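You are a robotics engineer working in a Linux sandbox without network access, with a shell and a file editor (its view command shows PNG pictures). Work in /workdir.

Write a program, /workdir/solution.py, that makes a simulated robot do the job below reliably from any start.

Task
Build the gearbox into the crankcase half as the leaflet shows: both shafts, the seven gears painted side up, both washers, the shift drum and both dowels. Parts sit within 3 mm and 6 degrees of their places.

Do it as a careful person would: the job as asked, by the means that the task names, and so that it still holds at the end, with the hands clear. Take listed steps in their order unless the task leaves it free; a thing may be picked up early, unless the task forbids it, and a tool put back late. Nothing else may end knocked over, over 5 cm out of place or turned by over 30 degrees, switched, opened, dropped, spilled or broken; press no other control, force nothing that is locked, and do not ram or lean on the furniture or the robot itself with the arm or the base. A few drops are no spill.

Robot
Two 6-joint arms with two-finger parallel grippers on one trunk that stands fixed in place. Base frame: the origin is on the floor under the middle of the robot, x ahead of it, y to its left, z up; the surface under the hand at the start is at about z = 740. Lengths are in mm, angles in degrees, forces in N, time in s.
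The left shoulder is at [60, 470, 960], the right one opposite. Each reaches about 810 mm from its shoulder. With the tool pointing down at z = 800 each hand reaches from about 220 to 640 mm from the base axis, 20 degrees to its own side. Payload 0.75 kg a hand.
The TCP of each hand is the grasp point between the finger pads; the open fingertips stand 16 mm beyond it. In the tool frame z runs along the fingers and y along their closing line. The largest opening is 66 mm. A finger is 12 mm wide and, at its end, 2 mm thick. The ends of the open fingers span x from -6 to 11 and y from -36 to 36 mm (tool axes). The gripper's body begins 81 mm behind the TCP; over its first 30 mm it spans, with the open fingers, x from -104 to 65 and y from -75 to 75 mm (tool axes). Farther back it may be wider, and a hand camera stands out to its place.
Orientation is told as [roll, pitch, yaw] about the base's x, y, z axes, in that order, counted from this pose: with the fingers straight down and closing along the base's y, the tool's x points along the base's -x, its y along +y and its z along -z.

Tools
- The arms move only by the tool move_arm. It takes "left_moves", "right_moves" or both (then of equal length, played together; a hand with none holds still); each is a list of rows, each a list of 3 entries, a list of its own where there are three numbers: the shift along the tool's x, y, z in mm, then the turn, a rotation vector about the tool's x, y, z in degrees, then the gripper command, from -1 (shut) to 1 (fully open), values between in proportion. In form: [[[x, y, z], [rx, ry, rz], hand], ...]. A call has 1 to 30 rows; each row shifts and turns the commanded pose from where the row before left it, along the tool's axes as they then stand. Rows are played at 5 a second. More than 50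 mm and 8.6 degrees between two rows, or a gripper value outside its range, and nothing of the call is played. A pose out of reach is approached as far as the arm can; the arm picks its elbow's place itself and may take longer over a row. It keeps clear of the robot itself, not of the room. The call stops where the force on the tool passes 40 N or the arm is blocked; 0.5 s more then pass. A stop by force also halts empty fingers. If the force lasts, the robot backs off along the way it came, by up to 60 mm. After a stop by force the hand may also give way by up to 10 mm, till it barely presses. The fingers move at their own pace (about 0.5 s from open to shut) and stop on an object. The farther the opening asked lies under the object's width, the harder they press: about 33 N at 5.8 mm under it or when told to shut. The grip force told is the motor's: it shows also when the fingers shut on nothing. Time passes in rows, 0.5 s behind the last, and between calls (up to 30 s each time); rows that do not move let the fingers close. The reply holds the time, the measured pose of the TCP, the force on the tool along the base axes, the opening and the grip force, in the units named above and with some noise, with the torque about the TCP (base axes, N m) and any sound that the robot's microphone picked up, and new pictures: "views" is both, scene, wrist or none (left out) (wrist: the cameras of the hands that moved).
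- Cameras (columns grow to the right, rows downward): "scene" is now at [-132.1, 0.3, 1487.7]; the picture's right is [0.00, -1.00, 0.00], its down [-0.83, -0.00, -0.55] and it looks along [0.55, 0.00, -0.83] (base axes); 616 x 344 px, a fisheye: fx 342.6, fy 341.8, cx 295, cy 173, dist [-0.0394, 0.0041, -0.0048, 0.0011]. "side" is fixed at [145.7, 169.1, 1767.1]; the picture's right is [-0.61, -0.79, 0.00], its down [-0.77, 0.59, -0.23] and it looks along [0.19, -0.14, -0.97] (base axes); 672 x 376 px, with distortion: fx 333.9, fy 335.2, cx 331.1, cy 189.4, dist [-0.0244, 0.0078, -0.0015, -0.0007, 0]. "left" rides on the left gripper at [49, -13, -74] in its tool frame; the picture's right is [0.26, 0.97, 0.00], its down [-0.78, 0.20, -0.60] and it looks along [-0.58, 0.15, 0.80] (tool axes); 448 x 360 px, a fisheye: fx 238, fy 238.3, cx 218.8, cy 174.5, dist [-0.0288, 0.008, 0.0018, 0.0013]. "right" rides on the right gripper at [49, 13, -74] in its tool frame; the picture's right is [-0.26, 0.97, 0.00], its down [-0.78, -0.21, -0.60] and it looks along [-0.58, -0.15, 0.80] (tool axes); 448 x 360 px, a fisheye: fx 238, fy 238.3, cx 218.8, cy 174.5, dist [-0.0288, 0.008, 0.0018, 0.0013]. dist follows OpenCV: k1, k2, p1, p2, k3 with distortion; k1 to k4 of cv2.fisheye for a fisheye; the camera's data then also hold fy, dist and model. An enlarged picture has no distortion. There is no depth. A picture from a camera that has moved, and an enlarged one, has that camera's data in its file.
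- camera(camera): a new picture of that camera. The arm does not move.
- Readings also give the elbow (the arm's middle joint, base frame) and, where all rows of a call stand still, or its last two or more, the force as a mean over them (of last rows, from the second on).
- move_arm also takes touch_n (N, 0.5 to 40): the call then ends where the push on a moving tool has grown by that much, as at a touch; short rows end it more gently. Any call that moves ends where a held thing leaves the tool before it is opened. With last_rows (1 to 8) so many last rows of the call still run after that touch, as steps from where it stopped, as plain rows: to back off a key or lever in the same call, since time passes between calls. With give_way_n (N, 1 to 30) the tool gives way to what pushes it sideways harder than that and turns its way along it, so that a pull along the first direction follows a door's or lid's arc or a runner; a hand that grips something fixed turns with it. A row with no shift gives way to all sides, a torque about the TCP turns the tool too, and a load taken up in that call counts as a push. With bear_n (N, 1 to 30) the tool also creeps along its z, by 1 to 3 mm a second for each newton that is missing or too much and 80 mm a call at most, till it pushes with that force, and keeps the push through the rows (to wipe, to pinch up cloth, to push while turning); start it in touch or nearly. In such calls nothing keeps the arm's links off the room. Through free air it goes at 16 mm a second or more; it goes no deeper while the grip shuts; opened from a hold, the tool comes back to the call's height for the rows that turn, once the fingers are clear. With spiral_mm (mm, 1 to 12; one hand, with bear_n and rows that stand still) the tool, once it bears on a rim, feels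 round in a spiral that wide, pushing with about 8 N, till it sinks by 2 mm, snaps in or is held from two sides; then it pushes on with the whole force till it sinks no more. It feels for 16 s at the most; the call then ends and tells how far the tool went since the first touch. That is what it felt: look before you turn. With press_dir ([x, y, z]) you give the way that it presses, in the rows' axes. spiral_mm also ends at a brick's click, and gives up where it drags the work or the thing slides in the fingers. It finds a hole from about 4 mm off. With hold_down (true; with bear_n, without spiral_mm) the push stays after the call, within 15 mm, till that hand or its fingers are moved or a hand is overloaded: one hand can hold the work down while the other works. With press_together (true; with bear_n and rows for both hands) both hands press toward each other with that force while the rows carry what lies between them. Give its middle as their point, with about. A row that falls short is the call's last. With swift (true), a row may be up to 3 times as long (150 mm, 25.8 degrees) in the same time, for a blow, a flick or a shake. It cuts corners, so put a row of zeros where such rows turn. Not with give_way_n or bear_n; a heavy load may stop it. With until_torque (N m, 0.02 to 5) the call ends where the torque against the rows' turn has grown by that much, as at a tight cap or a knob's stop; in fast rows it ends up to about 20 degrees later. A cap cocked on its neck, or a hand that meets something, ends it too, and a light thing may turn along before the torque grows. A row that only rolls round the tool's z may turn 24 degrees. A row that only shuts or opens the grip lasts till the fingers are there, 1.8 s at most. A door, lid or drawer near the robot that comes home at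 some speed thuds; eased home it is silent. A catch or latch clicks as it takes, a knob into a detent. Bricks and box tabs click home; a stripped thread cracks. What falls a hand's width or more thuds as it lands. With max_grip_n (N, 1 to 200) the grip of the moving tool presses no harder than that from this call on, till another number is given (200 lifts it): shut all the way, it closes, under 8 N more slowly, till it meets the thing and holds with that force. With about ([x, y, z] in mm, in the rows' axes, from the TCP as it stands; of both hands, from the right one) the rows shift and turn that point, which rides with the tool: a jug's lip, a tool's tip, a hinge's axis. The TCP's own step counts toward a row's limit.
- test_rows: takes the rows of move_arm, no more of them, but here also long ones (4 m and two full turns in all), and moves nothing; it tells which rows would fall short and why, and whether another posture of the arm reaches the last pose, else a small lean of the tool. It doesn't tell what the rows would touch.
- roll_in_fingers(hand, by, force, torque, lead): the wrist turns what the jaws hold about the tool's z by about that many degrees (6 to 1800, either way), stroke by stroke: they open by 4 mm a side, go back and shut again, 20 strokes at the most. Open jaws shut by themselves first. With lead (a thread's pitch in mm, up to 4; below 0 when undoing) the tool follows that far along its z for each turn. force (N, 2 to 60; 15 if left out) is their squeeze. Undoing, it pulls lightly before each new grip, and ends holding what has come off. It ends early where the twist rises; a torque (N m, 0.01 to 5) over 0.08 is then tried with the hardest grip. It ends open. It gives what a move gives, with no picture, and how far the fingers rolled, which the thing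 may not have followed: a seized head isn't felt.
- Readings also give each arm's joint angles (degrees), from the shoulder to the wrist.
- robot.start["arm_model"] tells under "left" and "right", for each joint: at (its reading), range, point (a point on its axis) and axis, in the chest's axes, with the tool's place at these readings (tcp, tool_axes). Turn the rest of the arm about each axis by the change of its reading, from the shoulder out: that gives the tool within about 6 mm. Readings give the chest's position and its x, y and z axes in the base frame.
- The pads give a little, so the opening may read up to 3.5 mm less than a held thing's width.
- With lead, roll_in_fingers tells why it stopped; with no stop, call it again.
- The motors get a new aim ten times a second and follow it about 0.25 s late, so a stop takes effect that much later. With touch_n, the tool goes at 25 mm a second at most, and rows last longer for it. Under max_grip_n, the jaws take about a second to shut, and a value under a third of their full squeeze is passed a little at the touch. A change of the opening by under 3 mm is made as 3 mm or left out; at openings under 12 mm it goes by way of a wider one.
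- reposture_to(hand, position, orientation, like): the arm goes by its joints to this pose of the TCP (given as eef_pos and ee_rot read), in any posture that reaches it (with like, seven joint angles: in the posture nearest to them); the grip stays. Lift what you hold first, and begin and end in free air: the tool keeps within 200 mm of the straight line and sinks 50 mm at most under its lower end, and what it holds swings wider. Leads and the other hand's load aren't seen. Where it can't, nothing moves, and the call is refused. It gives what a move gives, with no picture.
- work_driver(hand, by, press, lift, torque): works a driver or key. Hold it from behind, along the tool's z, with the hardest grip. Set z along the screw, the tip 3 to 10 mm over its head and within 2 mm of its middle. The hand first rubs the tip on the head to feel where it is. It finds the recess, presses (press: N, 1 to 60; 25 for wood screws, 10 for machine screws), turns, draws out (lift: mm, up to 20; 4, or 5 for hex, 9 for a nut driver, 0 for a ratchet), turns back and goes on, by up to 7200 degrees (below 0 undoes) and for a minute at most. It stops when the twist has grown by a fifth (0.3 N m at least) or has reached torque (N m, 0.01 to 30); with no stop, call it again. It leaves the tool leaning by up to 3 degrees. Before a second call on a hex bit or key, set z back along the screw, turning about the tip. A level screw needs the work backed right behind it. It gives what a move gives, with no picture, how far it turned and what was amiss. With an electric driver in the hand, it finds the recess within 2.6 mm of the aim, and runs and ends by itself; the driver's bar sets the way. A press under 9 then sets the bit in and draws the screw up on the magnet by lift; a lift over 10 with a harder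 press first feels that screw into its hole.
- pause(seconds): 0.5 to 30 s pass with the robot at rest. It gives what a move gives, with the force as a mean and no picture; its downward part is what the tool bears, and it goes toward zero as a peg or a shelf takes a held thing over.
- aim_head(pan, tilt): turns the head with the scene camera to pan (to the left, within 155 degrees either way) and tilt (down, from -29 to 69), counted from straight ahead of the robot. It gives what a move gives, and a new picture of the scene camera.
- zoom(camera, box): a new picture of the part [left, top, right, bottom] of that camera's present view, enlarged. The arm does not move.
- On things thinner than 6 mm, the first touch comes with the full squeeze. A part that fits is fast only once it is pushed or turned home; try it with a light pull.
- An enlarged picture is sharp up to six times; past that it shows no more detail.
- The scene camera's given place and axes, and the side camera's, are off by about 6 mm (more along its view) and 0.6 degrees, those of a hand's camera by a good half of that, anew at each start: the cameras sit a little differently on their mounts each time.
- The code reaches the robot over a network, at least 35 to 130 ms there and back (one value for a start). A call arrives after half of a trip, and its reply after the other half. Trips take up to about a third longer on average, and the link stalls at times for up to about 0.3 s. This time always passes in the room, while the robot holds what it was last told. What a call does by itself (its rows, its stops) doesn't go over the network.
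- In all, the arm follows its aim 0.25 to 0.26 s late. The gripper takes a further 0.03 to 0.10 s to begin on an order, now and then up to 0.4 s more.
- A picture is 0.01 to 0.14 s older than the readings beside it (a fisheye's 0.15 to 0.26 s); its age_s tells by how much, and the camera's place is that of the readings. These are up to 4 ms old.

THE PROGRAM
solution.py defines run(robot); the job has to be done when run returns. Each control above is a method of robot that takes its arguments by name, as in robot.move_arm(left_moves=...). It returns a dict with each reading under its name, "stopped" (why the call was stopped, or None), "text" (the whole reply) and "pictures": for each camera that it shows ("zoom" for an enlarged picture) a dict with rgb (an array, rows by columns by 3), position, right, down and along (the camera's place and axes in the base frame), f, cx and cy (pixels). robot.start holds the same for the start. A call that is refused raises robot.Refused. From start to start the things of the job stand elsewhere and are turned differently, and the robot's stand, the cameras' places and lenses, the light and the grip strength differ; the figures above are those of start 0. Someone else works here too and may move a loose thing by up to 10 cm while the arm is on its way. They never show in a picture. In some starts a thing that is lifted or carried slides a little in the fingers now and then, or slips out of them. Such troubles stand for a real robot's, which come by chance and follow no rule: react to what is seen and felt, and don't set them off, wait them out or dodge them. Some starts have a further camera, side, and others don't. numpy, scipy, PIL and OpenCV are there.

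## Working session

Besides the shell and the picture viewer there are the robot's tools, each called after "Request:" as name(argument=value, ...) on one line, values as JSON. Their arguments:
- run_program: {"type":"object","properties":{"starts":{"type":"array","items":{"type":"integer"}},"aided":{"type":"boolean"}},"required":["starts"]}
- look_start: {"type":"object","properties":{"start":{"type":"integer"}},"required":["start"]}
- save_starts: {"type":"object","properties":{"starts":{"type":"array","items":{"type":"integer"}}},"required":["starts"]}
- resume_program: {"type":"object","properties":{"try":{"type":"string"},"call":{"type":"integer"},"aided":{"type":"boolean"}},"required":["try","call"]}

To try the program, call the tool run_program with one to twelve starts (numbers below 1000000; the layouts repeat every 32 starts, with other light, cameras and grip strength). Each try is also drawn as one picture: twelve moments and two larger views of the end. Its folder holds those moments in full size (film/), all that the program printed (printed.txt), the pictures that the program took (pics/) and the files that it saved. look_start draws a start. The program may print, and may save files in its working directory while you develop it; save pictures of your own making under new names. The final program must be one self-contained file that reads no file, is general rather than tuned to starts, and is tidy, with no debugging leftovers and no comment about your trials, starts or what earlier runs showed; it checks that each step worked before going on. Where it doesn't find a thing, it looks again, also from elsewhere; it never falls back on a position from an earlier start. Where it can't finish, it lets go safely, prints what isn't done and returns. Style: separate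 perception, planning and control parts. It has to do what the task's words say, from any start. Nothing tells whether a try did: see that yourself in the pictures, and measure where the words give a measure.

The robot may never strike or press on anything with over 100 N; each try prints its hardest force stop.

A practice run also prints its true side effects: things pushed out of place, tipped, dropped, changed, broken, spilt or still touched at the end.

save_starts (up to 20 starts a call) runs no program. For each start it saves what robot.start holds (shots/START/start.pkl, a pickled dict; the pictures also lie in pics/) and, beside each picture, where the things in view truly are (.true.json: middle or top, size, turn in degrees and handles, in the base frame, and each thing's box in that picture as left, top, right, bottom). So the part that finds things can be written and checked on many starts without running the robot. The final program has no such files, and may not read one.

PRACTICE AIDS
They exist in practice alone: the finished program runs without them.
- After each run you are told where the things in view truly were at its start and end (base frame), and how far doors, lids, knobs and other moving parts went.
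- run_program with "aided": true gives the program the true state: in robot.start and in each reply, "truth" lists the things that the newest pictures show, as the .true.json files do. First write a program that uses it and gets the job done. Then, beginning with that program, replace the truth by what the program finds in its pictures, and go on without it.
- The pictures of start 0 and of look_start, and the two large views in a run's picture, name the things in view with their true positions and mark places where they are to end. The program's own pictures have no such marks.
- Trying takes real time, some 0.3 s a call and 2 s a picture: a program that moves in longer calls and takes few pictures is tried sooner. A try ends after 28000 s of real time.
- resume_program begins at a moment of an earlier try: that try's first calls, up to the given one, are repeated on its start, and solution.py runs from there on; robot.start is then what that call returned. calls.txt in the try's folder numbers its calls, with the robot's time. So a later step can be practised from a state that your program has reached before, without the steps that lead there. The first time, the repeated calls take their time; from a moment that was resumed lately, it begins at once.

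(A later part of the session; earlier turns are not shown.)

```bash
cd /workdir; ls; ls src dev runs; wc -l src/*.py dev/*.py; cat src/00_head.py src/10_geometry.py
```

```text
__pycache__
dev
pics
runs
shots
solution.py
src
start0
view
dev:
ba.py
base.py
boot.pkl
exp1.py
exp2.py
exp3.py
exp4.py
exp5.py
exp5b.py
exp6.py
exp7.py
exp8.py
exp9.py
fits.py
j1.py
j10.py
j2.py
j3.py
j4.py
j5.py
j6.py
j7.py
j8.py
j9.py
kin.py
mk.sh
mont.py
mt.py
off.py
rec.py
t1.py
t10.py
t11.py
t12.py
t13.py
t14.py
t2.py
t3.py
t4.py
t5.py
t6.py
t7.py
t8.py
t9.py
truths.py
vis0.py
xbase.py

runs:
003_start0
004_start0
005_start0
005_start32
006_start0
007_start0
008_start0
009_start0
010_start0
011_start0
012_start0
012_start1
012_start32
013_start0
013_start18
013_start28
013_start6
014_start0
014_start20
014_start24
014_start30
014_start4
014_start8
015_start10
015_start11
015_start12
015_start13
015_start14
015_start16
015_start17
015_start2
015_start25
015_start26
015_start3
015_start4

src:
00_head.py
10_geometry.py
20_models.py
22_parts.py
24_bench.py
30_perception.py
32_partfit.py
40_planning.py
50_control.py
60_job.py
    16 src/00_head.py
   150 src/10_geometry.py
    86 src/20_models.py
   194 src/22_parts.py
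    84 src/24_bench.py
   298 src/30_perception.py
    60 src/32_partfit.py
   170 src/40_planning.py
   200 src/50_control.py
   180 src/60_job.py
    67 dev/ba.py
    18 dev/base.py
    26 dev/exp1.py
    35 dev/exp2.py
    40 dev/exp3.py
    89 dev/exp4.py
    34 dev/exp5.py
     1 dev/exp5b.py
    21 dev/exp6.py
    20 dev/exp7.py
    48 dev/exp8.py
    34 dev/exp9.py
    15 dev/fits.py
    21 dev/j1.py
    36 dev/j10.py
    18 dev/j2.py
    19 dev/j3.py
    20 dev/j4.py
    17 dev/j5.py
    27 dev/j6.py
    21 dev/j7.py
    26 dev/j8.py
    10 dev/j9.py
    33 dev/kin.py
    13 dev/mont.py
    12 dev/mt.py
    28 dev/off.py
    35 dev/rec.py
     6 dev/t1.py
    11 dev/t10.py
    64 dev/t11.py
    17 dev/t12.py
    17 dev/t13.py
    14 dev/t14.py
    25 dev/t2.py
    61 dev/t3.py
    32 dev/t4.py
    39 dev/t5.py
    25 dev/t6.py
    27 dev/t7.py
    36 dev/t8.py
    16 dev/t9.py
     9 dev/truths.py
    46 dev/vis0.py
    62 dev/xbase.py
  2729 total
"""Builds the gearbox into the crankcase half, in the order of the leaflet.

The file has six parts: geometry, models, perception, planning, control and the job itself.
Lengths are in mm and angles in degrees. Unless a name says otherwise, places are given in the
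bench frame: its origin lies under the main shaft's bearing, z is the height above the floor,
and the countershaft's bearing lies towards -y.
"""
import math
from dataclasses import dataclass

import cv2
import numpy as np
from scipy.ndimage import gaussian_filter1d
from scipy.spatial import ConvexHull
from scipy.spatial.transform import Rotation

# ======================================================================================
# Geometry
# ======================================================================================

UP = np.array([0.0, 0.0, 1.0])
RAD = np.pi / 180
norm = np.linalg.norm


def unit(v):
    return v / (norm(v, axis=-1, keepdims=True) + 1e-12)


def turn(vector):
    """Rotation matrix of a rotation vector in degrees."""
    return cv2.Rodrigues(np.asarray(vector, float) * RAD)[0]


def turn_vector(R):
    return Rotation.from_matrix(R).as_rotvec(degrees=True)


def about_y(angle):
    c, s = math.cos(angle * RAD), math.sin(angle * RAD)
    return np.array([[c, 0, s], [0, 1, 0], [-s, 0, c]])


def about_z(angle):
    c, s = math.cos(angle * RAD), math.sin(angle * RAD)
    return np.array([[c, -s, 0], [s, c, 0], [0, 0, 1]])


def angle_between(a, b):
    return math.atan2(norm(np.cross(a, b)), np.dot(a, b)) / RAD


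def swing(a, b):
    """The smallest rotation that takes the direction a to the direction b."""
    return turn(unit(np.cross(a, b) + [1e-10, 0, 0]) * angle_between(a, b))


def circle(count):
    """Unit vectors all round the z axis."""
    a = np.arange(count) * 2 * np.pi / count
    return np.column_stack([np.cos(a), np.sin(a), np.zeros(count)])


def grid(*axes):
    return np.stack(np.meshgrid(*axes, indexing="ij"), -1).reshape(-1, len(axes)).astype(float)


class Pose:
    """A place and an orientation. Small changes are 6-vectors in mm and degrees."""

    def __init__(self, p=(0, 0, 0), R=np.eye(3)):
        self.p, self.R = np.array(p, float), R

    def __matmul__(self, other):
        return Pose(self.p + self.R @ other.p, self.R @ other.R)

    @property
    def axis(self):
        return self.R[:, 2]

    def inverse(self):
        return Pose(-self.p @ self.R, self.R.T)

    def apply(self, points):
        return np.asarray(points, float) @ self.R.T + self.p

    def local(self, points):
        return (np.asarray(points, float) - self.p) @ self.R

    def along(self, distance):
        return self.p + self.axis * distance

    def shifted(self, shift):
        return Pose(self.p + shift, self.R)

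    def raised(self, height):
        return Pose(self.p + UP * height, self.R)

    def nudged(self, change):
        return Pose(self.p + change[:3], turn(change[3:]) @ self.R)

    def change_to(self, other):
        return np.concatenate([other.p - self.p, turn_vector(other.R @ self.R.T)])

    def towards(self, other, share):
        return self.nudged(self.change_to(other) * share)


FINGERS_DOWN = np.diag([-1.0, 1.0, -1.0])
SIDES = {"left": 1, "right": -1}
SHOULDER = np.array([60.0, 470.0, 960.0])
UPPER_ARM = np.array([59.55, 0.0, 300.0])
FOREARM = 300.0
WRIST_TO_TCP = 199.7
JOINT_LOW = np.array([-120.0, -60.0, 21.0, -150.0, 14.0, -168.0])
JOINT_HIGH = np.array([150.0, 66.0, 160.0, 150.0, 121.0, 168.0])
JOINT_STIFFNESS = np.array([43, 220, 200, 10, 37, 10]) * 1000 * RAD**2  # N mm a square degree


def shoulder(hand):
    return SHOULDER * [1, SIDES[hand], 1]


def forward(hand, q):
    """The tool's pose at these joint angles, with each joint's axis and pivot (base frame)."""
    s = SIDES[hand]
    waist = about_z(-s * q[0])
    upper = waist @ about_y(q[1])
    fore = upper @ about_y(q[2])
    rolled = fore @ about_z(-s * q[3])
    bent = rolled @ about_y(q[4])
    root = shoulder(hand)
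    elbow = root + upper @ UPPER_ARM
    wrist = elbow + fore[:, 2] * FOREARM
    tool = Pose(wrist + bent[:, 2] * WRIST_TO_TCP, bent @ about_z(-s * q[5]))
    axes = [-s * UP, waist[:, 1], waist[:, 1], -s * fore[:, 2], rolled[:, 1], -s * bent[:, 2]]
    return tool, np.array(axes), np.array([root, root, elbow, elbow, wrist, wrist])


def inverse(hand, tool):
    """Joint angles (elbow up) for a tool pose in the base frame; None if it is too far."""
    s = SIDES[hand]
    x, y, z = tool.along(-WRIST_TO_TCP) - shoulder(hand)
    reach, upper = math.hypot(x, y), math.hypot(UPPER_ARM[0], UPPER_ARM[2])
    cosine = (reach**2 + z**2 - upper**2 - FOREARM**2) / (2 * upper * FOREARM)
    if abs(cosine) > 1:
        return None
    bend = math.acos(cosine)
    rise = math.atan2(reach, z) - math.atan2(FOREARM * math.sin(bend), upper + FOREARM * cosine)
    crank, azimuth = math.atan2(UPPER_ARM[0], UPPER_ARM[2]), math.atan2(y, x)
    M = (about_z(azimuth / RAD) @ about_y((rise + bend) / RAD)).T @ tool.R
    return np.degrees([-s * azimuth, rise - crank, bend + crank, -s * math.atan2(M[1, 2], M[0, 2]),
                       math.acos(max(-1, min(1, M[2, 2]))), -s * math.atan2(M[2, 1], -M[2, 0])])


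def within_limits(q, margin=0.0):
    return q is not None and bool(((q > JOINT_LOW + margin) & (q < JOINT_HIGH - margin)).all())


def tool_turn(heading, tilt):
    """Fingers down, hand camera behind them as seen along the heading, then tilted forward.

    The closing line of the fingers stays level."""
    return about_z(heading) @ about_y(-tilt) @ FINGERS_DOWN
```

```bash
cd /workdir; cat src/20_models.py src/22_parts.py src/24_bench.py
```

```text
# ======================================================================================
# Models: the crankcase, the bench round it, the parts and the gripper
# ======================================================================================

BRIGHTER = np.ones(3) / math.sqrt(3)
ANY_CONTRAST = np.zeros(3)


class Edges:
    """Points on the edges of a thing. The colour changes by `contrast` towards `across`."""

    def __init__(self, points, tangents, across, contrast):
        self.points, self.tangents, self.across = points, tangents, across
        self.contrast = np.broadcast_to(contrast, points.shape)

    def __len__(self):
        return len(self.points)

    def __getitem__(self, keep):
        return Edges(self.points[keep], self.tangents[keep], self.across[keep], self.contrast[keep])

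    def placed(self, pose):
        return Edges(pose.apply(self.points), self.tangents @ pose.R.T, self.across @ pose.R.T,
                     self.contrast)

    @staticmethod
    def join(pieces):
        return Edges(*(np.vstack([getattr(piece, name) for piece in pieces])
                       for name in ("points", "tangents", "across", "contrast")))

    @staticmethod
    def ring(centre, radius, contrast, count):
        """A level circle whose outside differs from its inside by `contrast`."""
        out = circle(count)
        return Edges(np.array(centre) + out * radius, np.cross(UP, out), out, contrast)

    @staticmethod
    def line(start, end, across, contrast, count):
        share = (np.arange(count)[:, None] + 0.5) / count
        ones = np.ones((count, 1))
        return Edges(start + (end - start) * share, unit(end - start) * ones, across * ones, contrast)


MAT_Z, BOARD_Z, BEARING_Z, RIM_Z, RACK_Z = 740.0, 759.0, 781.7, 802.2, 760.2
MAIN_BEARING, COUNTER_BEARING, DRUM_BEARING = (0.0, 0.0), (0.0, -38.8), (38.04, -78.05)
BIG_BEARING = (0.04, 64.13)
DOWEL_BOSSES = [(-61.16, 104.1), (-68.2, -111.11)]
LUGS = [(12.02, 132.38), (66.14, 88.16), (75.22, 16.02), (80.03, -54.04), (19.96, -118.19),
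        (-73.24, 41.05), (-76.18, -39.0)]
RIM_WIDTH = 6.51
RIM = np.array([
    (14.9, 124.0), (19.4, 122.5), (31.6, 117.0), (42.9, 108.1), (53.9, 93.7), (59.8, 78.8),
    (62.2, 59.6), (67.6, 7.0), (71.3, -76.3), (71.1, -85.5), (66.7, -94.5), (63.1, -99.4),
    (56.0, -106.5), (47.0, -109.1), (38.5, -109.9), (-40.9, -109.7), (-48.3, -108.9),
    (-54.1, -105.7), (-59.3, -101.6), (-63.3, -96.1), (-67.3, -89.1), (-67.4, -81.5),
    (-65.5, 25.0), (-61.8, 61.9), (-59.4, 79.7), (-53.5, 93.6), (-43.4, 107.5), (-30.9, 117.4),
    (-17.5, 123.1), (-13.1, 124.2), (1.4, 125.9)])


def case_edges():
    """The edges of the crankcase by which a camera finds its own place."""
    pieces = []
    for centre, outer, inner in [(MAIN_BEARING, 15.43, 10.29), (COUNTER_BEARING, 15.43, 10.29),
                                 (DRUM_BEARING, 13.93, 8.71)]:
        pieces += [Edges.ring((*centre, BEARING_Z), outer, BRIGHTER, 24),
                   Edges.ring((*centre, BEARING_Z), inner, -BRIGHTER, 16)]
    pieces.append(Edges.ring((*BIG_BEARING, 784.9), 12.67, BRIGHTER, 16))
    for centres, z, outer, inner in [(LUGS, 802.04, 6.34, 2.69), (DOWEL_BOSSES, 801.7, 10.04, 5.32)]:
        for centre in centres:
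            ring = Edges.ring((*centre, z), outer, -BRIGHTER, 20)
            depth = [cv2.pointPolygonTest(RIM.astype(np.float32), tuple(p[:2]), True) for p in ring.points]
            pieces += [ring[np.array(depth) < -RIM_WIDTH - 1], Edges.ring((*centre, z), inner, BRIGHTER, 10)]
    eyes = np.array(LUGS + DOWEL_BOSSES)
    corners = np.column_stack([RIM, np.full(len(RIM), RIM_Z)])
    for start, end in zip(corners, np.roll(corners, -1, 0)):
        out, count = np.cross(UP, unit(end - start)), max(1, round(norm(end - start) / 6))
        for line in (Edges.line(start, end, out, BRIGHTER, count),
                     Edges.line(start + out * RIM_WIDTH, end + out * RIM_WIDTH, out, -BRIGHTER, count)):
            pieces.append(line[norm(line.points[:, None, :2] - eyes, axis=2).min(1) > 11])
    return Edges.join(pieces)


CASE_EDGES = case_edges()
CASE_MIDDLE = np.array([0.0, 5.0, 795.0])


class Shape:
    """A turned part. In its own frame z runs along the axis, up from the end that goes in first.

    profile: (z, outer radius) pairs. rings: (z, radius, contrast outwards, side) of the circles
    that show on it, where side is 1 or -1 if only the half towards or away from the eye is sharp.
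    flanks: (z from, z to, radius) of the stretches whose outline shows. grips: (z, width)."""

    def __init__(self, profile, bore, rings, flanks, grips):
        self.heights, self.radii = np.array(profile, float).T
        self.bore, self.rings, self.flanks, self.grips = bore, rings, flanks, grips
        self.length, self.radius = self.heights[-1], self.radii.max()
        self.middle = UP * self.length / 2
        self.skin = self.surface(1.0)
        self.hull = self.surface(4.0)

    def surface(self, spacing):
        outline = [(0, 0), *zip(self.heights, self.radii), (self.length, 0)]
        points = []
        for a, b in zip(outline, outline[1:]):
            for z, radius in np.linspace(a, b, int(math.dist(a, b) / spacing) + 2):
                points.append(circle(int(2 * np.pi * radius / spacing) + 1) * radius + UP * z)
        return np.vstack(points)

    def contains(self, points, margin):
        z, radius = points[..., 2], np.hypot(points[..., 0], points[..., 1])
        return ((z > -margin) & (z < self.length + margin) & (radius > self.bore - margin)
                & (radius < np.interp(z, self.heights, self.radii) + margin))

    def hides(self, points, eye, margin):
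        """Which points this part keeps from the eye; all in the part's own frame."""
        rays, size = unit(eye - points), math.hypot(self.radius, self.length / 2) + 2
        nearest = ((self.middle - points) * rays).sum(1)
        close = norm(points + rays * nearest[:, None] - self.middle, axis=1) < size
        steps = nearest[close, None] + np.arange(-size, size, 0.8)
        inside = self.contains(points[close, None] + rays[close, None] * steps[..., None], margin)
        close[close] = (inside & (steps > 0.5)).any(1)
        return close

    def edges(self, eye):
        """The edges that show from this place in the part's own frame."""
        towards, distance = unit(eye * [1, 1, 0] + [1e-9, 0, 0]), max(math.hypot(*eye[:2]), 1e-6)
        pieces = []
        for z, radius, contrast, side in self.rings:
            ring = Edges.ring((0, 0, z), radius, contrast, int(24 + 1.5 * radius))
            facing = unit((eye - ring.points) * [1, 1, 0])
            pieces.append(ring[side * (ring.across * facing).sum(1) > -0.1])
        for low, high, radius in self.flanks:
            if distance > 1.5 * radius:
                for sign in (1, -1):
                    out = about_z(sign * math.acos(radius / distance) / RAD) @ towards
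                    pieces.append(Edges.line(out * radius + UP * low, out * radius + UP * high, out,
                                             ANY_CONTRAST, int((high - low) / 2) + 2))
        edges = Edges.join(pieces)
        return edges[~self.hides(edges.points, eye, -0.35)]


def gear(diameter, paint):
    """paint is the colour of the hub; the white gear's hub has no painted ring round it."""
    teeth, paint = diameter / 2, np.array(paint, float)
    tint = unit(paint - paint.mean())
    if np.ptp(paint) < 30:
        rings = [(15, 8.78, BRIGHTER, 1), (15, 11.6, -BRIGHTER, 0), (12, 8.78, BRIGHTER, -1)]
    else:
        rings = [(15, 8.78, unit(paint), 1), (12, 14.6, -tint, 0), (12, 8.78, unit(paint), -1)]
    shape = Shape([(0, teeth), (11.9, teeth), (12, 11.8), (15, 11.8)], 8.78, rings, [], [(8, diameter)])
    shape.paint = paint
    return shape


BRASS = unit(np.array([0.8, 0.6, -1.0]))
GEARS = {"red": gear(56, (190, 40, 30)), "yellow": gear(49, (215, 185, 30)),
         "green": gear(42, (35, 135, 50)), "blue": gear(36, (45, 100, 205)),
         "white": gear(27, (200, 200, 200)), "orange": gear(34, (215, 115, 30)),
         "purple": gear(41, (120, 55, 160))}
MAIN_SHAFT = Shape(
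    [(0, 6), (1.5, 7.5), (15.9, 7.5), (16, 10.3), (33, 10.3), (33.1, 8.5), (87, 8.5), (89, 7.5),
     (116.5, 7.5), (118, 6)], 0,
    [(118, 5.95, ANY_CONTRAST, 1), (116.4, 7.55, ANY_CONTRAST, 0), (112, 7.6, BRIGHTER, 1),
     (100, 7.65, -BRIGHTER, 1), (32.5, 10.2, ANY_CONTRAST, 1)],
    [(36, 85, 8.45), (91, 116, 7.6), (2, 15, 7.5)], [(47, 17), (62, 17), (78, 17)])
COUNTERSHAFT = Shape(
    [(0, 6), (1.5, 7.5), (15.9, 7.5), (16, 12.5), (18, 12.5), (18.1, 8.5), (87, 8.5), (89, 7.5),
     (100.5, 7.5), (102, 6)], 0,
    [(102, 5.95, ANY_CONTRAST, 1), (100.4, 7.55, ANY_CONTRAST, -1), (99.5, 7.6, -BRIGHTER, 1),
     (92, 7.65, BRIGHTER, 1), (18, 12.3, ANY_CONTRAST, 0)],
    [(21, 85, 8.45), (91, 99, 7.6), (2, 15, 7.5)], [(45, 17), (60, 17), (76, 17)])
WASHER = Shape([(0, 13.65), (2, 13.65)], 9.15,
               [(0.2, 13.65, -BRASS, 1), (1.9, 13.65, -BRASS, -1), (1.9, 9.15, BRASS, 1), (0.2, 9.15, BRASS, -1)],
               [], [(1, 27.3)])
DOWEL = Shape([(0, 4.5), (0.5, 4.95), (19.5, 4.95), (20, 4.5)], 3.95,
              [(20, 3.95, BRIGHTER, 0), (0.4, 4.9, ANY_CONTRAST, 1)], [(1, 19, 4.95)], [(17, 9.9)])
DRUM = Shape([(0, 5), (1, 6), (13.9, 6), (14, 17.5), (73, 17.5), (74, 16.8), (74.1, 9), (90.3, 9), (91, 8.3)], 0,
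             [(91, 8.3, ANY_CONTRAST, 0), (73.5, 17.2, ANY_CONTRAST, 0), (14.3, 17.4, ANY_CONTRAST, 1)],
             [(16, 72, 17.5), (76, 90, 9), (1, 13, 6)], [(57, 35)])


class Part:
    """A part of the gearbox, where it belongs and where it was last seen.

    It meets its seat at the height `mouth`. Gears and washers go on the part `carrier`."""

    def __init__(self, name, shape, place, seat, mouth, carrier=None):
        self.name, self.shape, self.carrier = name, shape, carrier
        self.seat, self.mouth = Pose((*place, seat)), mouth
        self.pose = None
        self.fitted = False

    def hides(self, points, eye):
        if self.pose is None:
            return np.zeros(len(points), bool)
        return self.shape.hides(self.pose.local(points), self.pose.local(eye), 1.0)


def gearbox():
    """All parts in the order of the leaflet."""
    foot = BEARING_Z - 15.6
    main = Part("main shaft", MAIN_SHAFT, MAIN_BEARING, foot, BEARING_Z)
    counter = Part("countershaft", COUNTERSHAFT, COUNTER_BEARING, foot, BEARING_Z)

    def threaded(name, shape, shaft, height):
        return Part(name, shape, shaft.seat.p[:2], foot + height, foot + shaft.shape.length, shaft)

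    stacks = [(counter, 18, ("red", "yellow", "green", "blue")), (main, 33, ("white", "orange", "purple"))]
    return [main, counter,
            *(threaded(f"{colour} gear", GEARS[colour], shaft, lowest + 15 * k)
              for shaft, lowest, colours in stacks for k, colour in enumerate(colours)),
            threaded("countershaft's washer", WASHER, counter, 78),
            threaded("main shaft's washer", WASHER, main, 78),
            Part("left dowel", DOWEL, DOWEL_BOSSES[0], RIM_Z - 8, RIM_Z),
            Part("right dowel", DOWEL, DOWEL_BOSSES[1], RIM_Z - 8, RIM_Z),
            Part("shift drum", DRUM, DRUM_BEARING, BEARING_Z - 14, BEARING_Z)]


OPEN = 66.0
FINGERTIP = 16.3
PINCH = np.array([2.5, 0.0, 11.0])


class Block:
    """A convex piece of the gripper between two rectangles, each (z, x from, x to, y from, y to)."""

    def __init__(self, near, far, spacing):
        near, far = np.array(near, float), np.array(far, float)
        corners = [(x, y, r[0]) for r in (near, far) for x in r[1:3] for y in r[3:5]]
        self.planes = np.unique(ConvexHull(corners).equations.round(6), axis=0)
        points, layers = [], np.linspace(near, far, int(abs(far[0] - near[0]) / spacing) + 2)
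        for k, (z, *sides) in enumerate(layers):
            xs, ys = (np.linspace(a, b, int((b - a) / spacing) + 2) for a, b in (sides[:2], sides[2:]))
            layer = grid(xs, ys, [z])
            rim = np.isin(layer[:, 0], sides[:2]) | np.isin(layer[:, 1], sides[2:])
            points.append(layer[rim | (k == 0)])
        self.points = np.vstack(points)

    def hides(self, points, eye, margin):
        start = points @ self.planes[:, :3].T + self.planes[:, 3] - margin
        end = self.planes[:, :3] @ eye + self.planes[:, 3] - margin
        crossing = start / (start - end + 1e-12)
        enter = np.where(start > 0, np.where(end > 0, 2, crossing), 0).max(1)
        leave = np.where((start <= 0) & (end > 0), crossing, 1).min(1)
        return enter < leave


FINGER = [Block((FINGERTIP, -3.3, 8.3, 0, 2), (-5, -11, 12.5, 0, 11), 2.0),
          Block((-5, -11, 12.5, 0, 11), (-42, -27, 21, 0, 27), 4.0),
          Block((-44, -29, 28, 0, 30), (-81, -29, 28, 0, 32), 8.0)]
HOUSING = [Block((-81, -32, 32, -75, 75), (-115, -32, 32, -75, 75), 9.0),
           Block((-72, 35, 65, -28, 28), (-111, 30, 65, -28, 28), 9.0),
           Block((-85, -104, -55, -25, 25), (-140, -104, -30, -25, 25), 9.0),
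           Block((-115, -40, 40, -40, 40), (-230, -40, 40, -40, 40), 14.0)]
FINGER_POINTS = np.vstack([block.points for block in FINGER])
HOUSING_POINTS = np.vstack([block.points for block in HOUSING])


def gripper_points(width):
    """Points all over the gripper, in the tool's frame, at this opening."""
    finger = FINGER_POINTS + [0, width / 2, 0]
    return np.vstack([finger, finger * [1, -1, 1], HOUSING_POINTS])


@dataclass
class Fingers:
    """The fingers, as something that stands in the camera's way."""
    tool: Pose
    width: float

    def hides(self, points, eye):
        hidden = np.zeros(len(points), bool)
        for sign in (1, -1):
            local, seen_from = (self.tool.local(p) * [1, sign, 1] - [0, self.width / 2, 0] for p in (points, eye))
            for block in FINGER:
                hidden |= block.hides(local, seen_from, 0.8)
        return hidden


FURNITURE = [  # x from, x to, y from, y to, top
    (-85, 86, -128, 143, BOARD_Z),  # the board under the crankcase
    (-43, 113, -257, -161, RACK_Z),  # the shafts' rack
    (-91, -59, -257, -161, 750.4),  # the dowels' rack
    (-158, -110, -186.6, -181, 747), (-158, -110, -236.6, -231, 747),  # the washers' rails
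    (-24, 205, -900, -300, 753), (10, 195, -900, -328, 790),  # the wiring board and what is on it
    (-175, -35, -900, -352, 753),  # its leads
    (222, 420, -900, -352, 1000)]  # its card
SHAFT_HOLES = [(85.0, -188.8), (35.0, -238.8)]
MAT = (-213, 400, -760, 298)
CASE_FLOOR_Z = 781.0
PLATFORM = (-400, 182, -720, 720, 835)  # the robot's own, in the base frame


class Relief:
    """The height of everything over the bench, on a grid."""
    STEP = 1.25
    CORNER = np.array([-480.0, -900.0])
    CELLS = (760, 1280)
    MARGINS = (0, 1.5, 3, 6, 10, 18)

    def __init__(self, heights):
        self.heights = heights
        self.grown = {0: heights}

    @classmethod
    def of_bench(cls, base):
        """The fixed things. base is the robot's base frame in the bench frame."""
        relief = cls(np.full(cls.CELLS, MAT_Z, np.float32))
        for *sides, top in FURNITURE:
            relief.fill(rectangle(*sides), top)
        relief.fill(base.apply(rectangle(*PLATFORM[:4])), PLATFORM[4])
        rim = np.column_stack([RIM, np.zeros(len(RIM))])
        outward = np.cross(UP, unit(np.roll(rim, -1, 0) - np.roll(rim, 1, 0)))
        relief.fill(rim + outward * RIM_WIDTH, RIM_Z)
        relief.fill(rim, CASE_FLOOR_Z)
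        for centres, radius, top in [(LUGS, 6.3, RIM_Z), (DOWEL_BOSSES, 10, RIM_Z), ([BIG_BEARING], 32, 785)]:
            for centre in centres:
                relief.fill(circle(24) * radius + (*centre, 0), top)
        return relief

    def fill(self, corners, top):
        cells = (corners[:, :2] - self.CORNER) / self.STEP
        cv2.fillPoly(self.heights, [np.round(cells[:, ::-1] * 16).astype(np.int32)], float(top), shift=4)

    def cells(self, points):
        index = np.round((points[..., :2] - self.CORNER) / self.STEP).astype(int)
        return tuple(np.clip(index[..., k], 0, self.CELLS[k] - 1) for k in (0, 1))

    def with_parts(self, parts):
        heights = self.heights.copy()
        for part in parts:
            if part.pose is not None:
                skin = part.pose.apply(part.shape.skin)
                np.maximum.at(heights, self.cells(skin), skin[:, 2])
        return Relief(heights)

    def height(self, points, margin=0):
        """The greatest height within the margin of each point."""
        if margin not in self.grown:
            size = 2 * round(margin / self.STEP) + 1
            self.grown[margin] = cv2.dilate(self.heights, cv2.getStructuringElement(cv2.MORPH_ELLIPSE, (size, size)))
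        return self.grown[margin][self.cells(points)]

    def clearance(self, points, wariness=1.0):
        """The widest margin that all these points keep; -1 if one of them touches.

        wariness is the share of the margin that each point has to keep downwards as well."""
        kept = -1
        for margin in self.MARGINS:
            if (points[..., 2] - wariness * margin < self.height(points, margin) - 0.3).any():
                break
            kept = margin
        return kept

    def hides(self, points, eye):
        march = points[:, None] + unit(eye - points)[:, None] * np.arange(4.0, 100.0, 3.0)[:, None]
        return (march[..., 2] < self.height(march) - 2).any(1)


def rectangle(x_from, x_to, y_from, y_to):
    return np.array([(x_from, y_from, 0), (x_to, y_from, 0), (x_to, y_to, 0), (x_from, y_to, 0)], float)
```

```bash
cd /workdir; cat src/30_perception.py src/32_partfit.py
```

```text
# ======================================================================================
# Perception
# ======================================================================================

def sample(image, pixels):
    """The image's values at these (column, row) places, interpolated."""
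    flat = pixels.reshape(-1, 2).astype(np.float32)
    padded = np.vstack([flat, np.zeros((-len(flat) % 1024, 2), np.float32)]).reshape(-1, 1024, 2)
    values = cv2.remap(image, padded, None, cv2.INTER_LINEAR, borderMode=cv2.BORDER_CONSTANT)
    return values.reshape((-1,) + image.shape[2:])[:len(flat)].reshape(pixels.shape[:-1] + image.shape[2:])


def stated_pose(picture):
    """The camera's pose in the base frame, as the robot states it."""
    u, _, vt = np.linalg.svd(np.column_stack([picture["right"], picture["down"], picture["along"]]))
    return Pose(picture["position"], u @ vt)


class View:
    """A picture, plain (fisheye) or enlarged (no distortion), and the pose it was taken from."""

    def __init__(self, picture, pose, blockers=()):
        self.rgb = picture["rgb"].astype(np.float32)
        self.rgb *= 170 / max(np.percentile(self.rgb[::4, ::4].mean(2), 97), 90)
        self.pose = pose
        self.blockers = list(blockers)
        self.focal = np.array([picture["f"], picture.get("fy", picture["f"])])
        self.centre = np.array([picture["cx"], picture["cy"]])
        self.fisheye = picture["dist"] if picture.get("model") == "fisheye" else None
        self.size = np.array(self.rgb.shape[1::-1])
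        self.slopes = {}

    def stretch(self, angle):
        return np.polyval([*self.fisheye[::-1], 1], angle * angle)

    def pixels(self, local):
        """Where points in the camera's own frame appear."""
        if self.fisheye is None:
            return local[..., :2] / np.maximum(local[..., 2:], 1e-3) * self.focal + self.centre
        off_axis = np.hypot(local[..., 0], local[..., 1]) + 1e-9
        angle = np.arctan2(off_axis, local[..., 2])
        return local[..., :2] * (angle * self.stretch(angle) / off_axis)[..., None] * self.focal + self.centre

    def project(self, points):
        return self.pixels(self.pose.local(points))

    def rays(self, pixels):
        flat = (np.asarray(pixels, float) - self.centre) / self.focal
        if self.fisheye is None:
            return unit(np.concatenate([flat, np.ones_like(flat[..., :1])], -1)) @ self.pose.R.T
        angle = bent = norm(flat, axis=-1, keepdims=True)
        for _ in range(8):
            angle = bent / self.stretch(angle)
        return np.concatenate([unit(flat) * np.sin(angle), np.cos(angle)], -1) @ self.pose.R.T

    def on_level(self, pixels, z):
        rays = self.rays(pixels)
        return self.pose.p + rays * ((z - self.pose.p[2]) / rays[..., 2])[..., None]

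    def framed(self, points, border=4):
        local = self.pose.local(points)
        pixels = self.pixels(local)
        inside = ((pixels > border) & (pixels < self.size - 1 - border)).all(-1)
        return inside & (local[..., 2] > 0.55 * norm(local, axis=-1))

    def sees(self, points):
        seen = self.framed(points)
        for blocker in self.blockers:
            seen[seen] = ~blocker.hides(points[seen], self.pose.p)
        return seen

    def scale(self, point):
        """Pixels a millimetre at this point."""
        return self.focal[0] / norm(point - self.pose.p)

    def normals(self, edges):
        """Where the edge points appear, and the direction across each edge in the picture."""
        pixels = self.project(edges.points)
        tangent = self.project(edges.points + edges.tangents * 0.1) - pixels
        across = self.project(edges.points + edges.across * 0.1) - pixels
        normal = unit(tangent[:, ::-1] * [-1, 1])
        return pixels, normal * np.where((normal * across).sum(1) < 0, -1, 1)[:, None]

    def edge_offsets(self, pixels, normal, contrast, reach):
        """How far along its normal each edge lies from where it is expected, and whether it shows."""
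        steps = np.arange(-reach - 1.5, reach + 1.6, 0.5)
        line = pixels[:, None] + normal[:, None] * steps[:, None]
        sideways = (normal[:, ::-1] * [-1, 1])[:, None]
        colours = sum(sample(self.rgb, line + sideways * k) for k in (-1, 0, 1)) / 3
        slope = gaussian_filter1d(colours, 1.3, axis=1, order=1) * 2 / math.sqrt(3)
        strength = np.where(contrast.any(1)[:, None], (slope * contrast[:, None]).sum(2), norm(slope, axis=2))
        inner = strength[:, 1:-1]
        peaks = (inner > strength[:, :-2]) & (inner >= strength[:, 2:])
        merit = np.where(peaks, np.minimum(inner, 20) * np.exp(-0.7 * (steps[1:-1] / reach) ** 2), 0)
        best, rows = merit.argmax(1) + 1, np.arange(len(pixels))
        before, top, after = (strength[rows, best + k] for k in (-1, 0, 1))
        offsets = steps[best] + 0.25 * (before - after) / np.minimum(before - 2 * top + after, -1e-6)
        return offsets, (merit.max(1) > 0) & (top > 3.5) & (np.abs(offsets) <= reach)

    def agreement(self, pixels, normal, contrast, blur):
        """From 0 to 1, how well the picture shows edges with these normals at these places."""
        if blur not in self.slopes:
            smooth = cv2.GaussianBlur(self.rgb, (0, 0), blur)
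            slopes = [cv2.Sobel(smooth, cv2.CV_32F, dx, 1 - dx) for dx in (1, 0)]
            total = np.sqrt(sum(s * s for s in slopes).sum(2, keepdims=True)) + 90 / blur
            self.slopes[blur] = [s / total for s in slopes]
        slope = sum(sample(s, pixels) * normal[..., k:k + 1] for k, s in enumerate(self.slopes[blur]))
        signed = np.maximum((slope * contrast).sum(-1), 0)
        return np.where(contrast.any(-1), signed, norm(slope, axis=-1)) ** 2


@dataclass
class Fit:
    """A pose that was fitted to pictures, and how many of the expected edge points agree."""
    pose: Pose
    information: np.ndarray
    matched: int
    expected: int

    @property
    def share(self):
        return self.matched / (self.expected + 8)


def stiffness(*spreads):
    return np.diag(1 / np.square(np.array(spreads, float)))


def align(views, outline, guess, prior, reaches):
    """Moves a thing from the guessed pose till its edges meet those in the pictures.

    outline(view, pose) gives the thing's edges that the view can see. prior is the information
    matrix of the guess, and reaches are the search widths of the rounds, in pixels."""
    pose, information, matched, expected = guess, np.zeros((6, 6)), 0, 0
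    for reach in reaches:
        rows, misses, expected = [np.zeros((0, 6))], [np.zeros(0)], 0
        for view in views:
            edges = outline(view, pose)
            if len(edges) < 3:
                continue
            coarseness = np.clip(view.scale(pose.p if norm(pose.p - view.pose.p) > 1 else CASE_MIDDLE) / 2.5, 1, 2)
            pixels, normal = view.normals(edges)
            offsets, found = view.edge_offsets(pixels, normal, edges.contrast, reach * coarseness)
            gain = np.column_stack([((view.project(edges.points + step) - pixels) * normal).sum(1) / 0.05
                                    for step in np.eye(3) * 0.05])
            rows.append(np.hstack([gain, np.cross(edges.points - pose.p, gain) * RAD])[found] / coarseness)
            misses.append(offsets[found] / coarseness)
            expected += len(edges)
        rows, misses = np.vstack(rows), np.concatenate(misses)
        change, pull = np.zeros(6), prior @ pose.change_to(guess)
        for width in (0.8, 0.6, 0.4, 0.4, 0.4):
            weights = 2.5 / (1 + ((misses - rows @ change) / (reach * width)) ** 2) ** 2
            information = rows.T @ (rows * weights[:, None])
            change = np.linalg.solve(information + prior, rows.T @ (weights * misses) + pull)
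        pose = pose.nudged(change)
        matched = int((np.abs(misses - rows @ change) < 0.8).sum())
    return Fit(pose, information, matched, expected)


def distinct_best(scores, places, spacing, count):
    """Indices of the best scores whose places lie at least `spacing` apart."""
    chosen, scores = [], np.array(scores, float)
    while len(chosen) < count and np.isfinite(scores.max()):
        chosen.append(scores.argmax())
        scores[norm(places - places[chosen[-1]], axis=1) < spacing] = -np.inf
    return chosen


def locate_camera(views, prior, reaches=(5, 3, 2, 2)):
    """The true pose of the camera that took these views, from the crankcase's edges in them."""
    camera = views[0].pose
    edges = Edges.join([CASE_EDGES])
    seen = {id(view): edges[view.sees(edges.points)].placed(Pose(-camera.p)) for view in views}
    fit = align(views, lambda view, pose: seen[id(view)].placed(pose), Pose(camera.p), prior, reaches)
    fit.pose = Pose(camera.p) @ fit.pose.inverse() @ camera
    return fit


def search_camera(view, prior):
    """Like locate_camera, for a camera that may be turned by several degrees."""
    camera = view.pose
    edges = CASE_EDGES[view.sees(CASE_EDGES.points)][::2]
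    if len(edges) < 20:
        return Fit(camera, np.zeros((6, 6)), 0, 0)
    turns = grid(np.arange(-8, 8.1, 0.8), np.arange(-8, 8.1, 0.8), np.arange(-8, 8.1, 2))
    matrices = Rotation.from_rotvec(turns, degrees=True).as_matrix()
    pixels = view.pixels(camera.local(edges.points) @ matrices)
    scores = view.agreement(pixels, view.normals(edges)[1], edges.contrast, 1.5).sum(1)
    fits = []
    for k in distinct_best(scores, turns[:, :2], 1.5, 4):
        view.pose = Pose(camera.p, camera.R @ matrices[k])
        for reaches in ((8, 6, 4), (4, 3, 2, 2)):
            fit = locate_camera([view], prior, reaches)
            view.pose = fit.pose
        fits.append(fit)
    view.pose = camera
    return max(fits, key=lambda fit: fit.matched)


def find_case(view):
    """The bench frame in the base frame, from a view whose pose is given in the base frame."""
    step, camera = 2.5, view.pose
    xs, ys = np.arange(150, 900, step), np.arange(-600, 600, step)
    pixels = view.project(grid(xs, ys, [RIM_Z])).reshape(len(xs), len(ys), 2)
    plan = cv2.GaussianBlur(sample(view.rgb.mean(2), pixels), (0, 0), 1.2)
    slopes = np.stack([cv2.Sobel(plan, cv2.CV_32F, k, 1 - k) for k in (0, 1)])
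    slopes /= norm(slopes, axis=0) + 40
    rim = CASE_EDGES[CASE_EDGES.points[:, 2] > RIM_Z - 1]
    scores, places = [], []
    for yaw in range(0, 360, 4):
        edges = rim.placed(Pose(R=about_z(yaw)))
        kernels = np.zeros((2, 121, 121), np.float32)
        i, j = np.round(edges.points[:, :2] / step).astype(int).T + 60
        kernels[:, i, j] = (edges.across[:, :2] * np.sign(edges.contrast[:, :1])).T
        score = sum(cv2.filter2D(s, -1, k, borderType=cv2.BORDER_CONSTANT) for s, k in zip(slopes, kernels))
        i, j = np.unravel_index(score.argmax(), score.shape)
        scores.append(score[i, j])
        places.append((xs[i], ys[j], yaw))
    fits = []
    for k in distinct_best(scores, np.array(places), 6, 6):
        guess = Pose((*places[k][:2], 0), about_z(places[k][2]))
        fits.append(align([view], lambda v, pose: CASE_EDGES.placed(pose), guess,
                          stiffness(30, 30, 0.01, 0.001, 0.001, 5), (4, 3, 2, 1.5, 1.5)))
    return max(fits, key=lambda fit: fit.matched)


class ArmModel:
    """Where an arm's tool and camera truly are for given joint readings.

    It learns 17 numbers from pictures of the crankcase: the joints' offsets, the place and lean
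    of the arm's foot, and the camera's seat on the gripper."""
    PRIOR = stiffness(*[2.5] * 6, 15, 15, 4, 0.3, 0.3, 4, 4, 4, 0.4, 0.4, 0.4)
    SCATTER = np.array([0.35, 0.35, 0.35, 0.08, 0.08, 0.08])

    def __init__(self, hand, base, mount):
        self.hand, self.stated_mount = hand, mount
        self.stated_foot = base @ Pose(shoulder(hand))
        self.sightings = []
        self.fingers = Pose()
        self.covariance = np.linalg.inv(self.PRIOR)
        self.adopt(np.zeros(17))

    def adopt(self, numbers):
        self.numbers, self.offsets = numbers, numbers[:6]
        self.foot = self.stated_foot.nudged(np.append(numbers[6:11], 0))
        self.base = self.foot @ Pose(-shoulder(self.hand))
        self.mount = self.stated_mount.nudged(numbers[11:])

    def gripper(self, q):
        return self.base @ forward(self.hand, q + self.offsets)[0]

    def tool(self, q):
        return self.gripper(q) @ self.fingers

    def camera(self, q):
        return self.gripper(q) @ self.mount

    def joints(self, tool):
        q = inverse(self.hand, self.base.inverse() @ tool @ self.fingers.inverse())
        return None if q is None else q - self.offsets

    def jacobian(self, q, point):
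        """How a point that rides with the tool moves and turns for a degree of each joint."""
        _, axes, pivots = forward(self.hand, q + self.offsets)
        axes = axes @ self.base.R.T
        return np.hstack([np.cross(axes, point - self.base.apply(pivots)) * RAD, axes]).T

    def sensitivity(self, q):
        tool = self.gripper(q)
        eye = tool.apply(self.mount.p)
        level = np.eye(3)[:2]
        lean = np.hstack([np.cross(level, eye - self.foot.p) * RAD, level]).T
        return np.hstack([self.jacobian(q, eye), np.eye(6)[:, :3], lean, np.kron(np.eye(2), tool.R)])

    def doubt(self, q):
        """Covariance of the camera's predicted pose."""
        H = self.sensitivity(q)
        return H @ self.covariance @ H.T + np.diag(self.SCATTER**2) * 4

    def learn(self, q, fit):
        """Takes in a sighting. Those from postures near the newest one count most."""
        self.sightings.append((q, fit))
        weights = []
        for q_then, seen in self.sightings:
            scatter = np.diag((self.SCATTER * min(1, 0.2 + np.abs(q_then - q).max() / 12)) ** 2)
            weights.append(np.linalg.solve(np.eye(6) + seen.information @ scatter, seen.information))
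        for _ in range(3 if len(self.sightings) < 12 else 1):
            normal, pull = self.PRIOR.copy(), -self.PRIOR @ self.numbers
            for (q_then, seen), weight in zip(self.sightings, weights):
                H, miss = self.sensitivity(q_then), self.camera(q_then).change_to(seen.pose)
                if len(self.sightings) >= 12 and q_then is not q:
                    weight = weight / (1 + miss @ weight @ miss / 60)
                normal += H.T @ weight @ H
                pull += H.T @ weight @ miss
            self.covariance = np.linalg.inv(normal)
            self.adopt(self.numbers + self.covariance @ pull)


def visible_edges(shape, view, pose):
    edges = shape.edges(pose.local(view.pose.p)).placed(pose)
    return edges[view.sees(edges.points)]


def part_prior(pose, pivot, axes, shifts, tilts):
    """Information about a part's pose: spreads along and about these axes, round a pivot."""
    lever = pivot - pose.p
    carry = np.eye(6)
    carry[:3, 3:] = np.cross(np.eye(3), lever).T * RAD
    own = np.kron(np.eye(2), axes.T) @ carry
    spin = np.concatenate([np.zeros(3), pose.axis])
    return own.T @ stiffness(*shifts, *tilts) @ own + np.outer(spin, spin) * 4


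def fit_part(views, shape, guess, prior, reaches=(4, 3, 2, 1.5, 1.5)):
    return align(views, lambda view, pose: visible_edges(shape, view, pose), guess, prior, reaches)


def likely_poses(view, shape, poses, spacing, count):
    """Those of these poses, which must differ little as seen from the camera, that look best."""
    centre = poses[len(poses) // 2]
    edges = shape.edges(centre.local(view.pose.p))
    normal = view.normals(edges.placed(centre))[1]
    places, turns = np.array([pose.p for pose in poses]), np.array([pose.R for pose in poses])
    points = edges.points @ turns.transpose(0, 2, 1) + places[:, None]
    blur = float(np.clip(round(view.scale(centre.p) * spacing * 0.7), 1, 6))
    seen = view.sees(centre.apply(edges.points))
    scores = (view.agreement(view.project(points), normal, edges.contrast, blur) * seen).sum(1)
    ends = np.hstack([places, places + turns[:, :, 2] * shape.length])
    return [poses[k] for k in distinct_best(scores, ends, 3 * spacing, count)]


def measure_resting(views, shape, guess, span, tilt=0.3, lift=0.5):
    """The pose of a part that rests within `span` of the guess, at about its height and tilt."""
    spacing = max(0.7, span / 16)
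    shifts = np.arange(-round(span / spacing), round(span / spacing) + 1) * spacing
    poses = [guess.shifted(shift) for shift in grid(shifts, shifts, [0])]
    fits = []
    for pose in likely_poses(views[0], shape, poses, spacing, 3):
        prior = part_prior(pose, pose.apply(shape.middle), np.eye(3), (5, 5, lift), (tilt, tilt, 5))
        fits.append(fit_part(views, shape, pose, prior))
    return max(fits, key=lambda fit: fit.share)


def measure_held(views, shape, tool, guess, slack):
    """The pose of a part between the fingers. It may have slid along them or turned in them."""
    pinch, lever = tool.apply(PINCH), max(shape.length / 2, shape.radius)
    steps = np.linspace(-1, 1, 11)
    changes = grid(steps * slack, [0], steps * slack, [0], steps * min(slack / lever / RAD * (2 if shape is WASHER else 1), 8 * slack), [0])
    grip = Pose(pinch, tool.R)
    held = grip.inverse() @ guess
    poses = [grip @ Pose(change[:3], about_y(change[4])) @ held for change in changes]
    fits = []
    for pose in [guess] + likely_poses(views[0], shape, poses, slack / 5, 3):
        prior = part_prior(pose, pinch, tool.R, (2, 0.6, 2), (0.5, 3, 0.5))
        fits.append(fit_part(views, shape, pose, prior))
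    return max(fits, key=lambda fit: fit.share + 0.05 * (fit is fits[0]))
```

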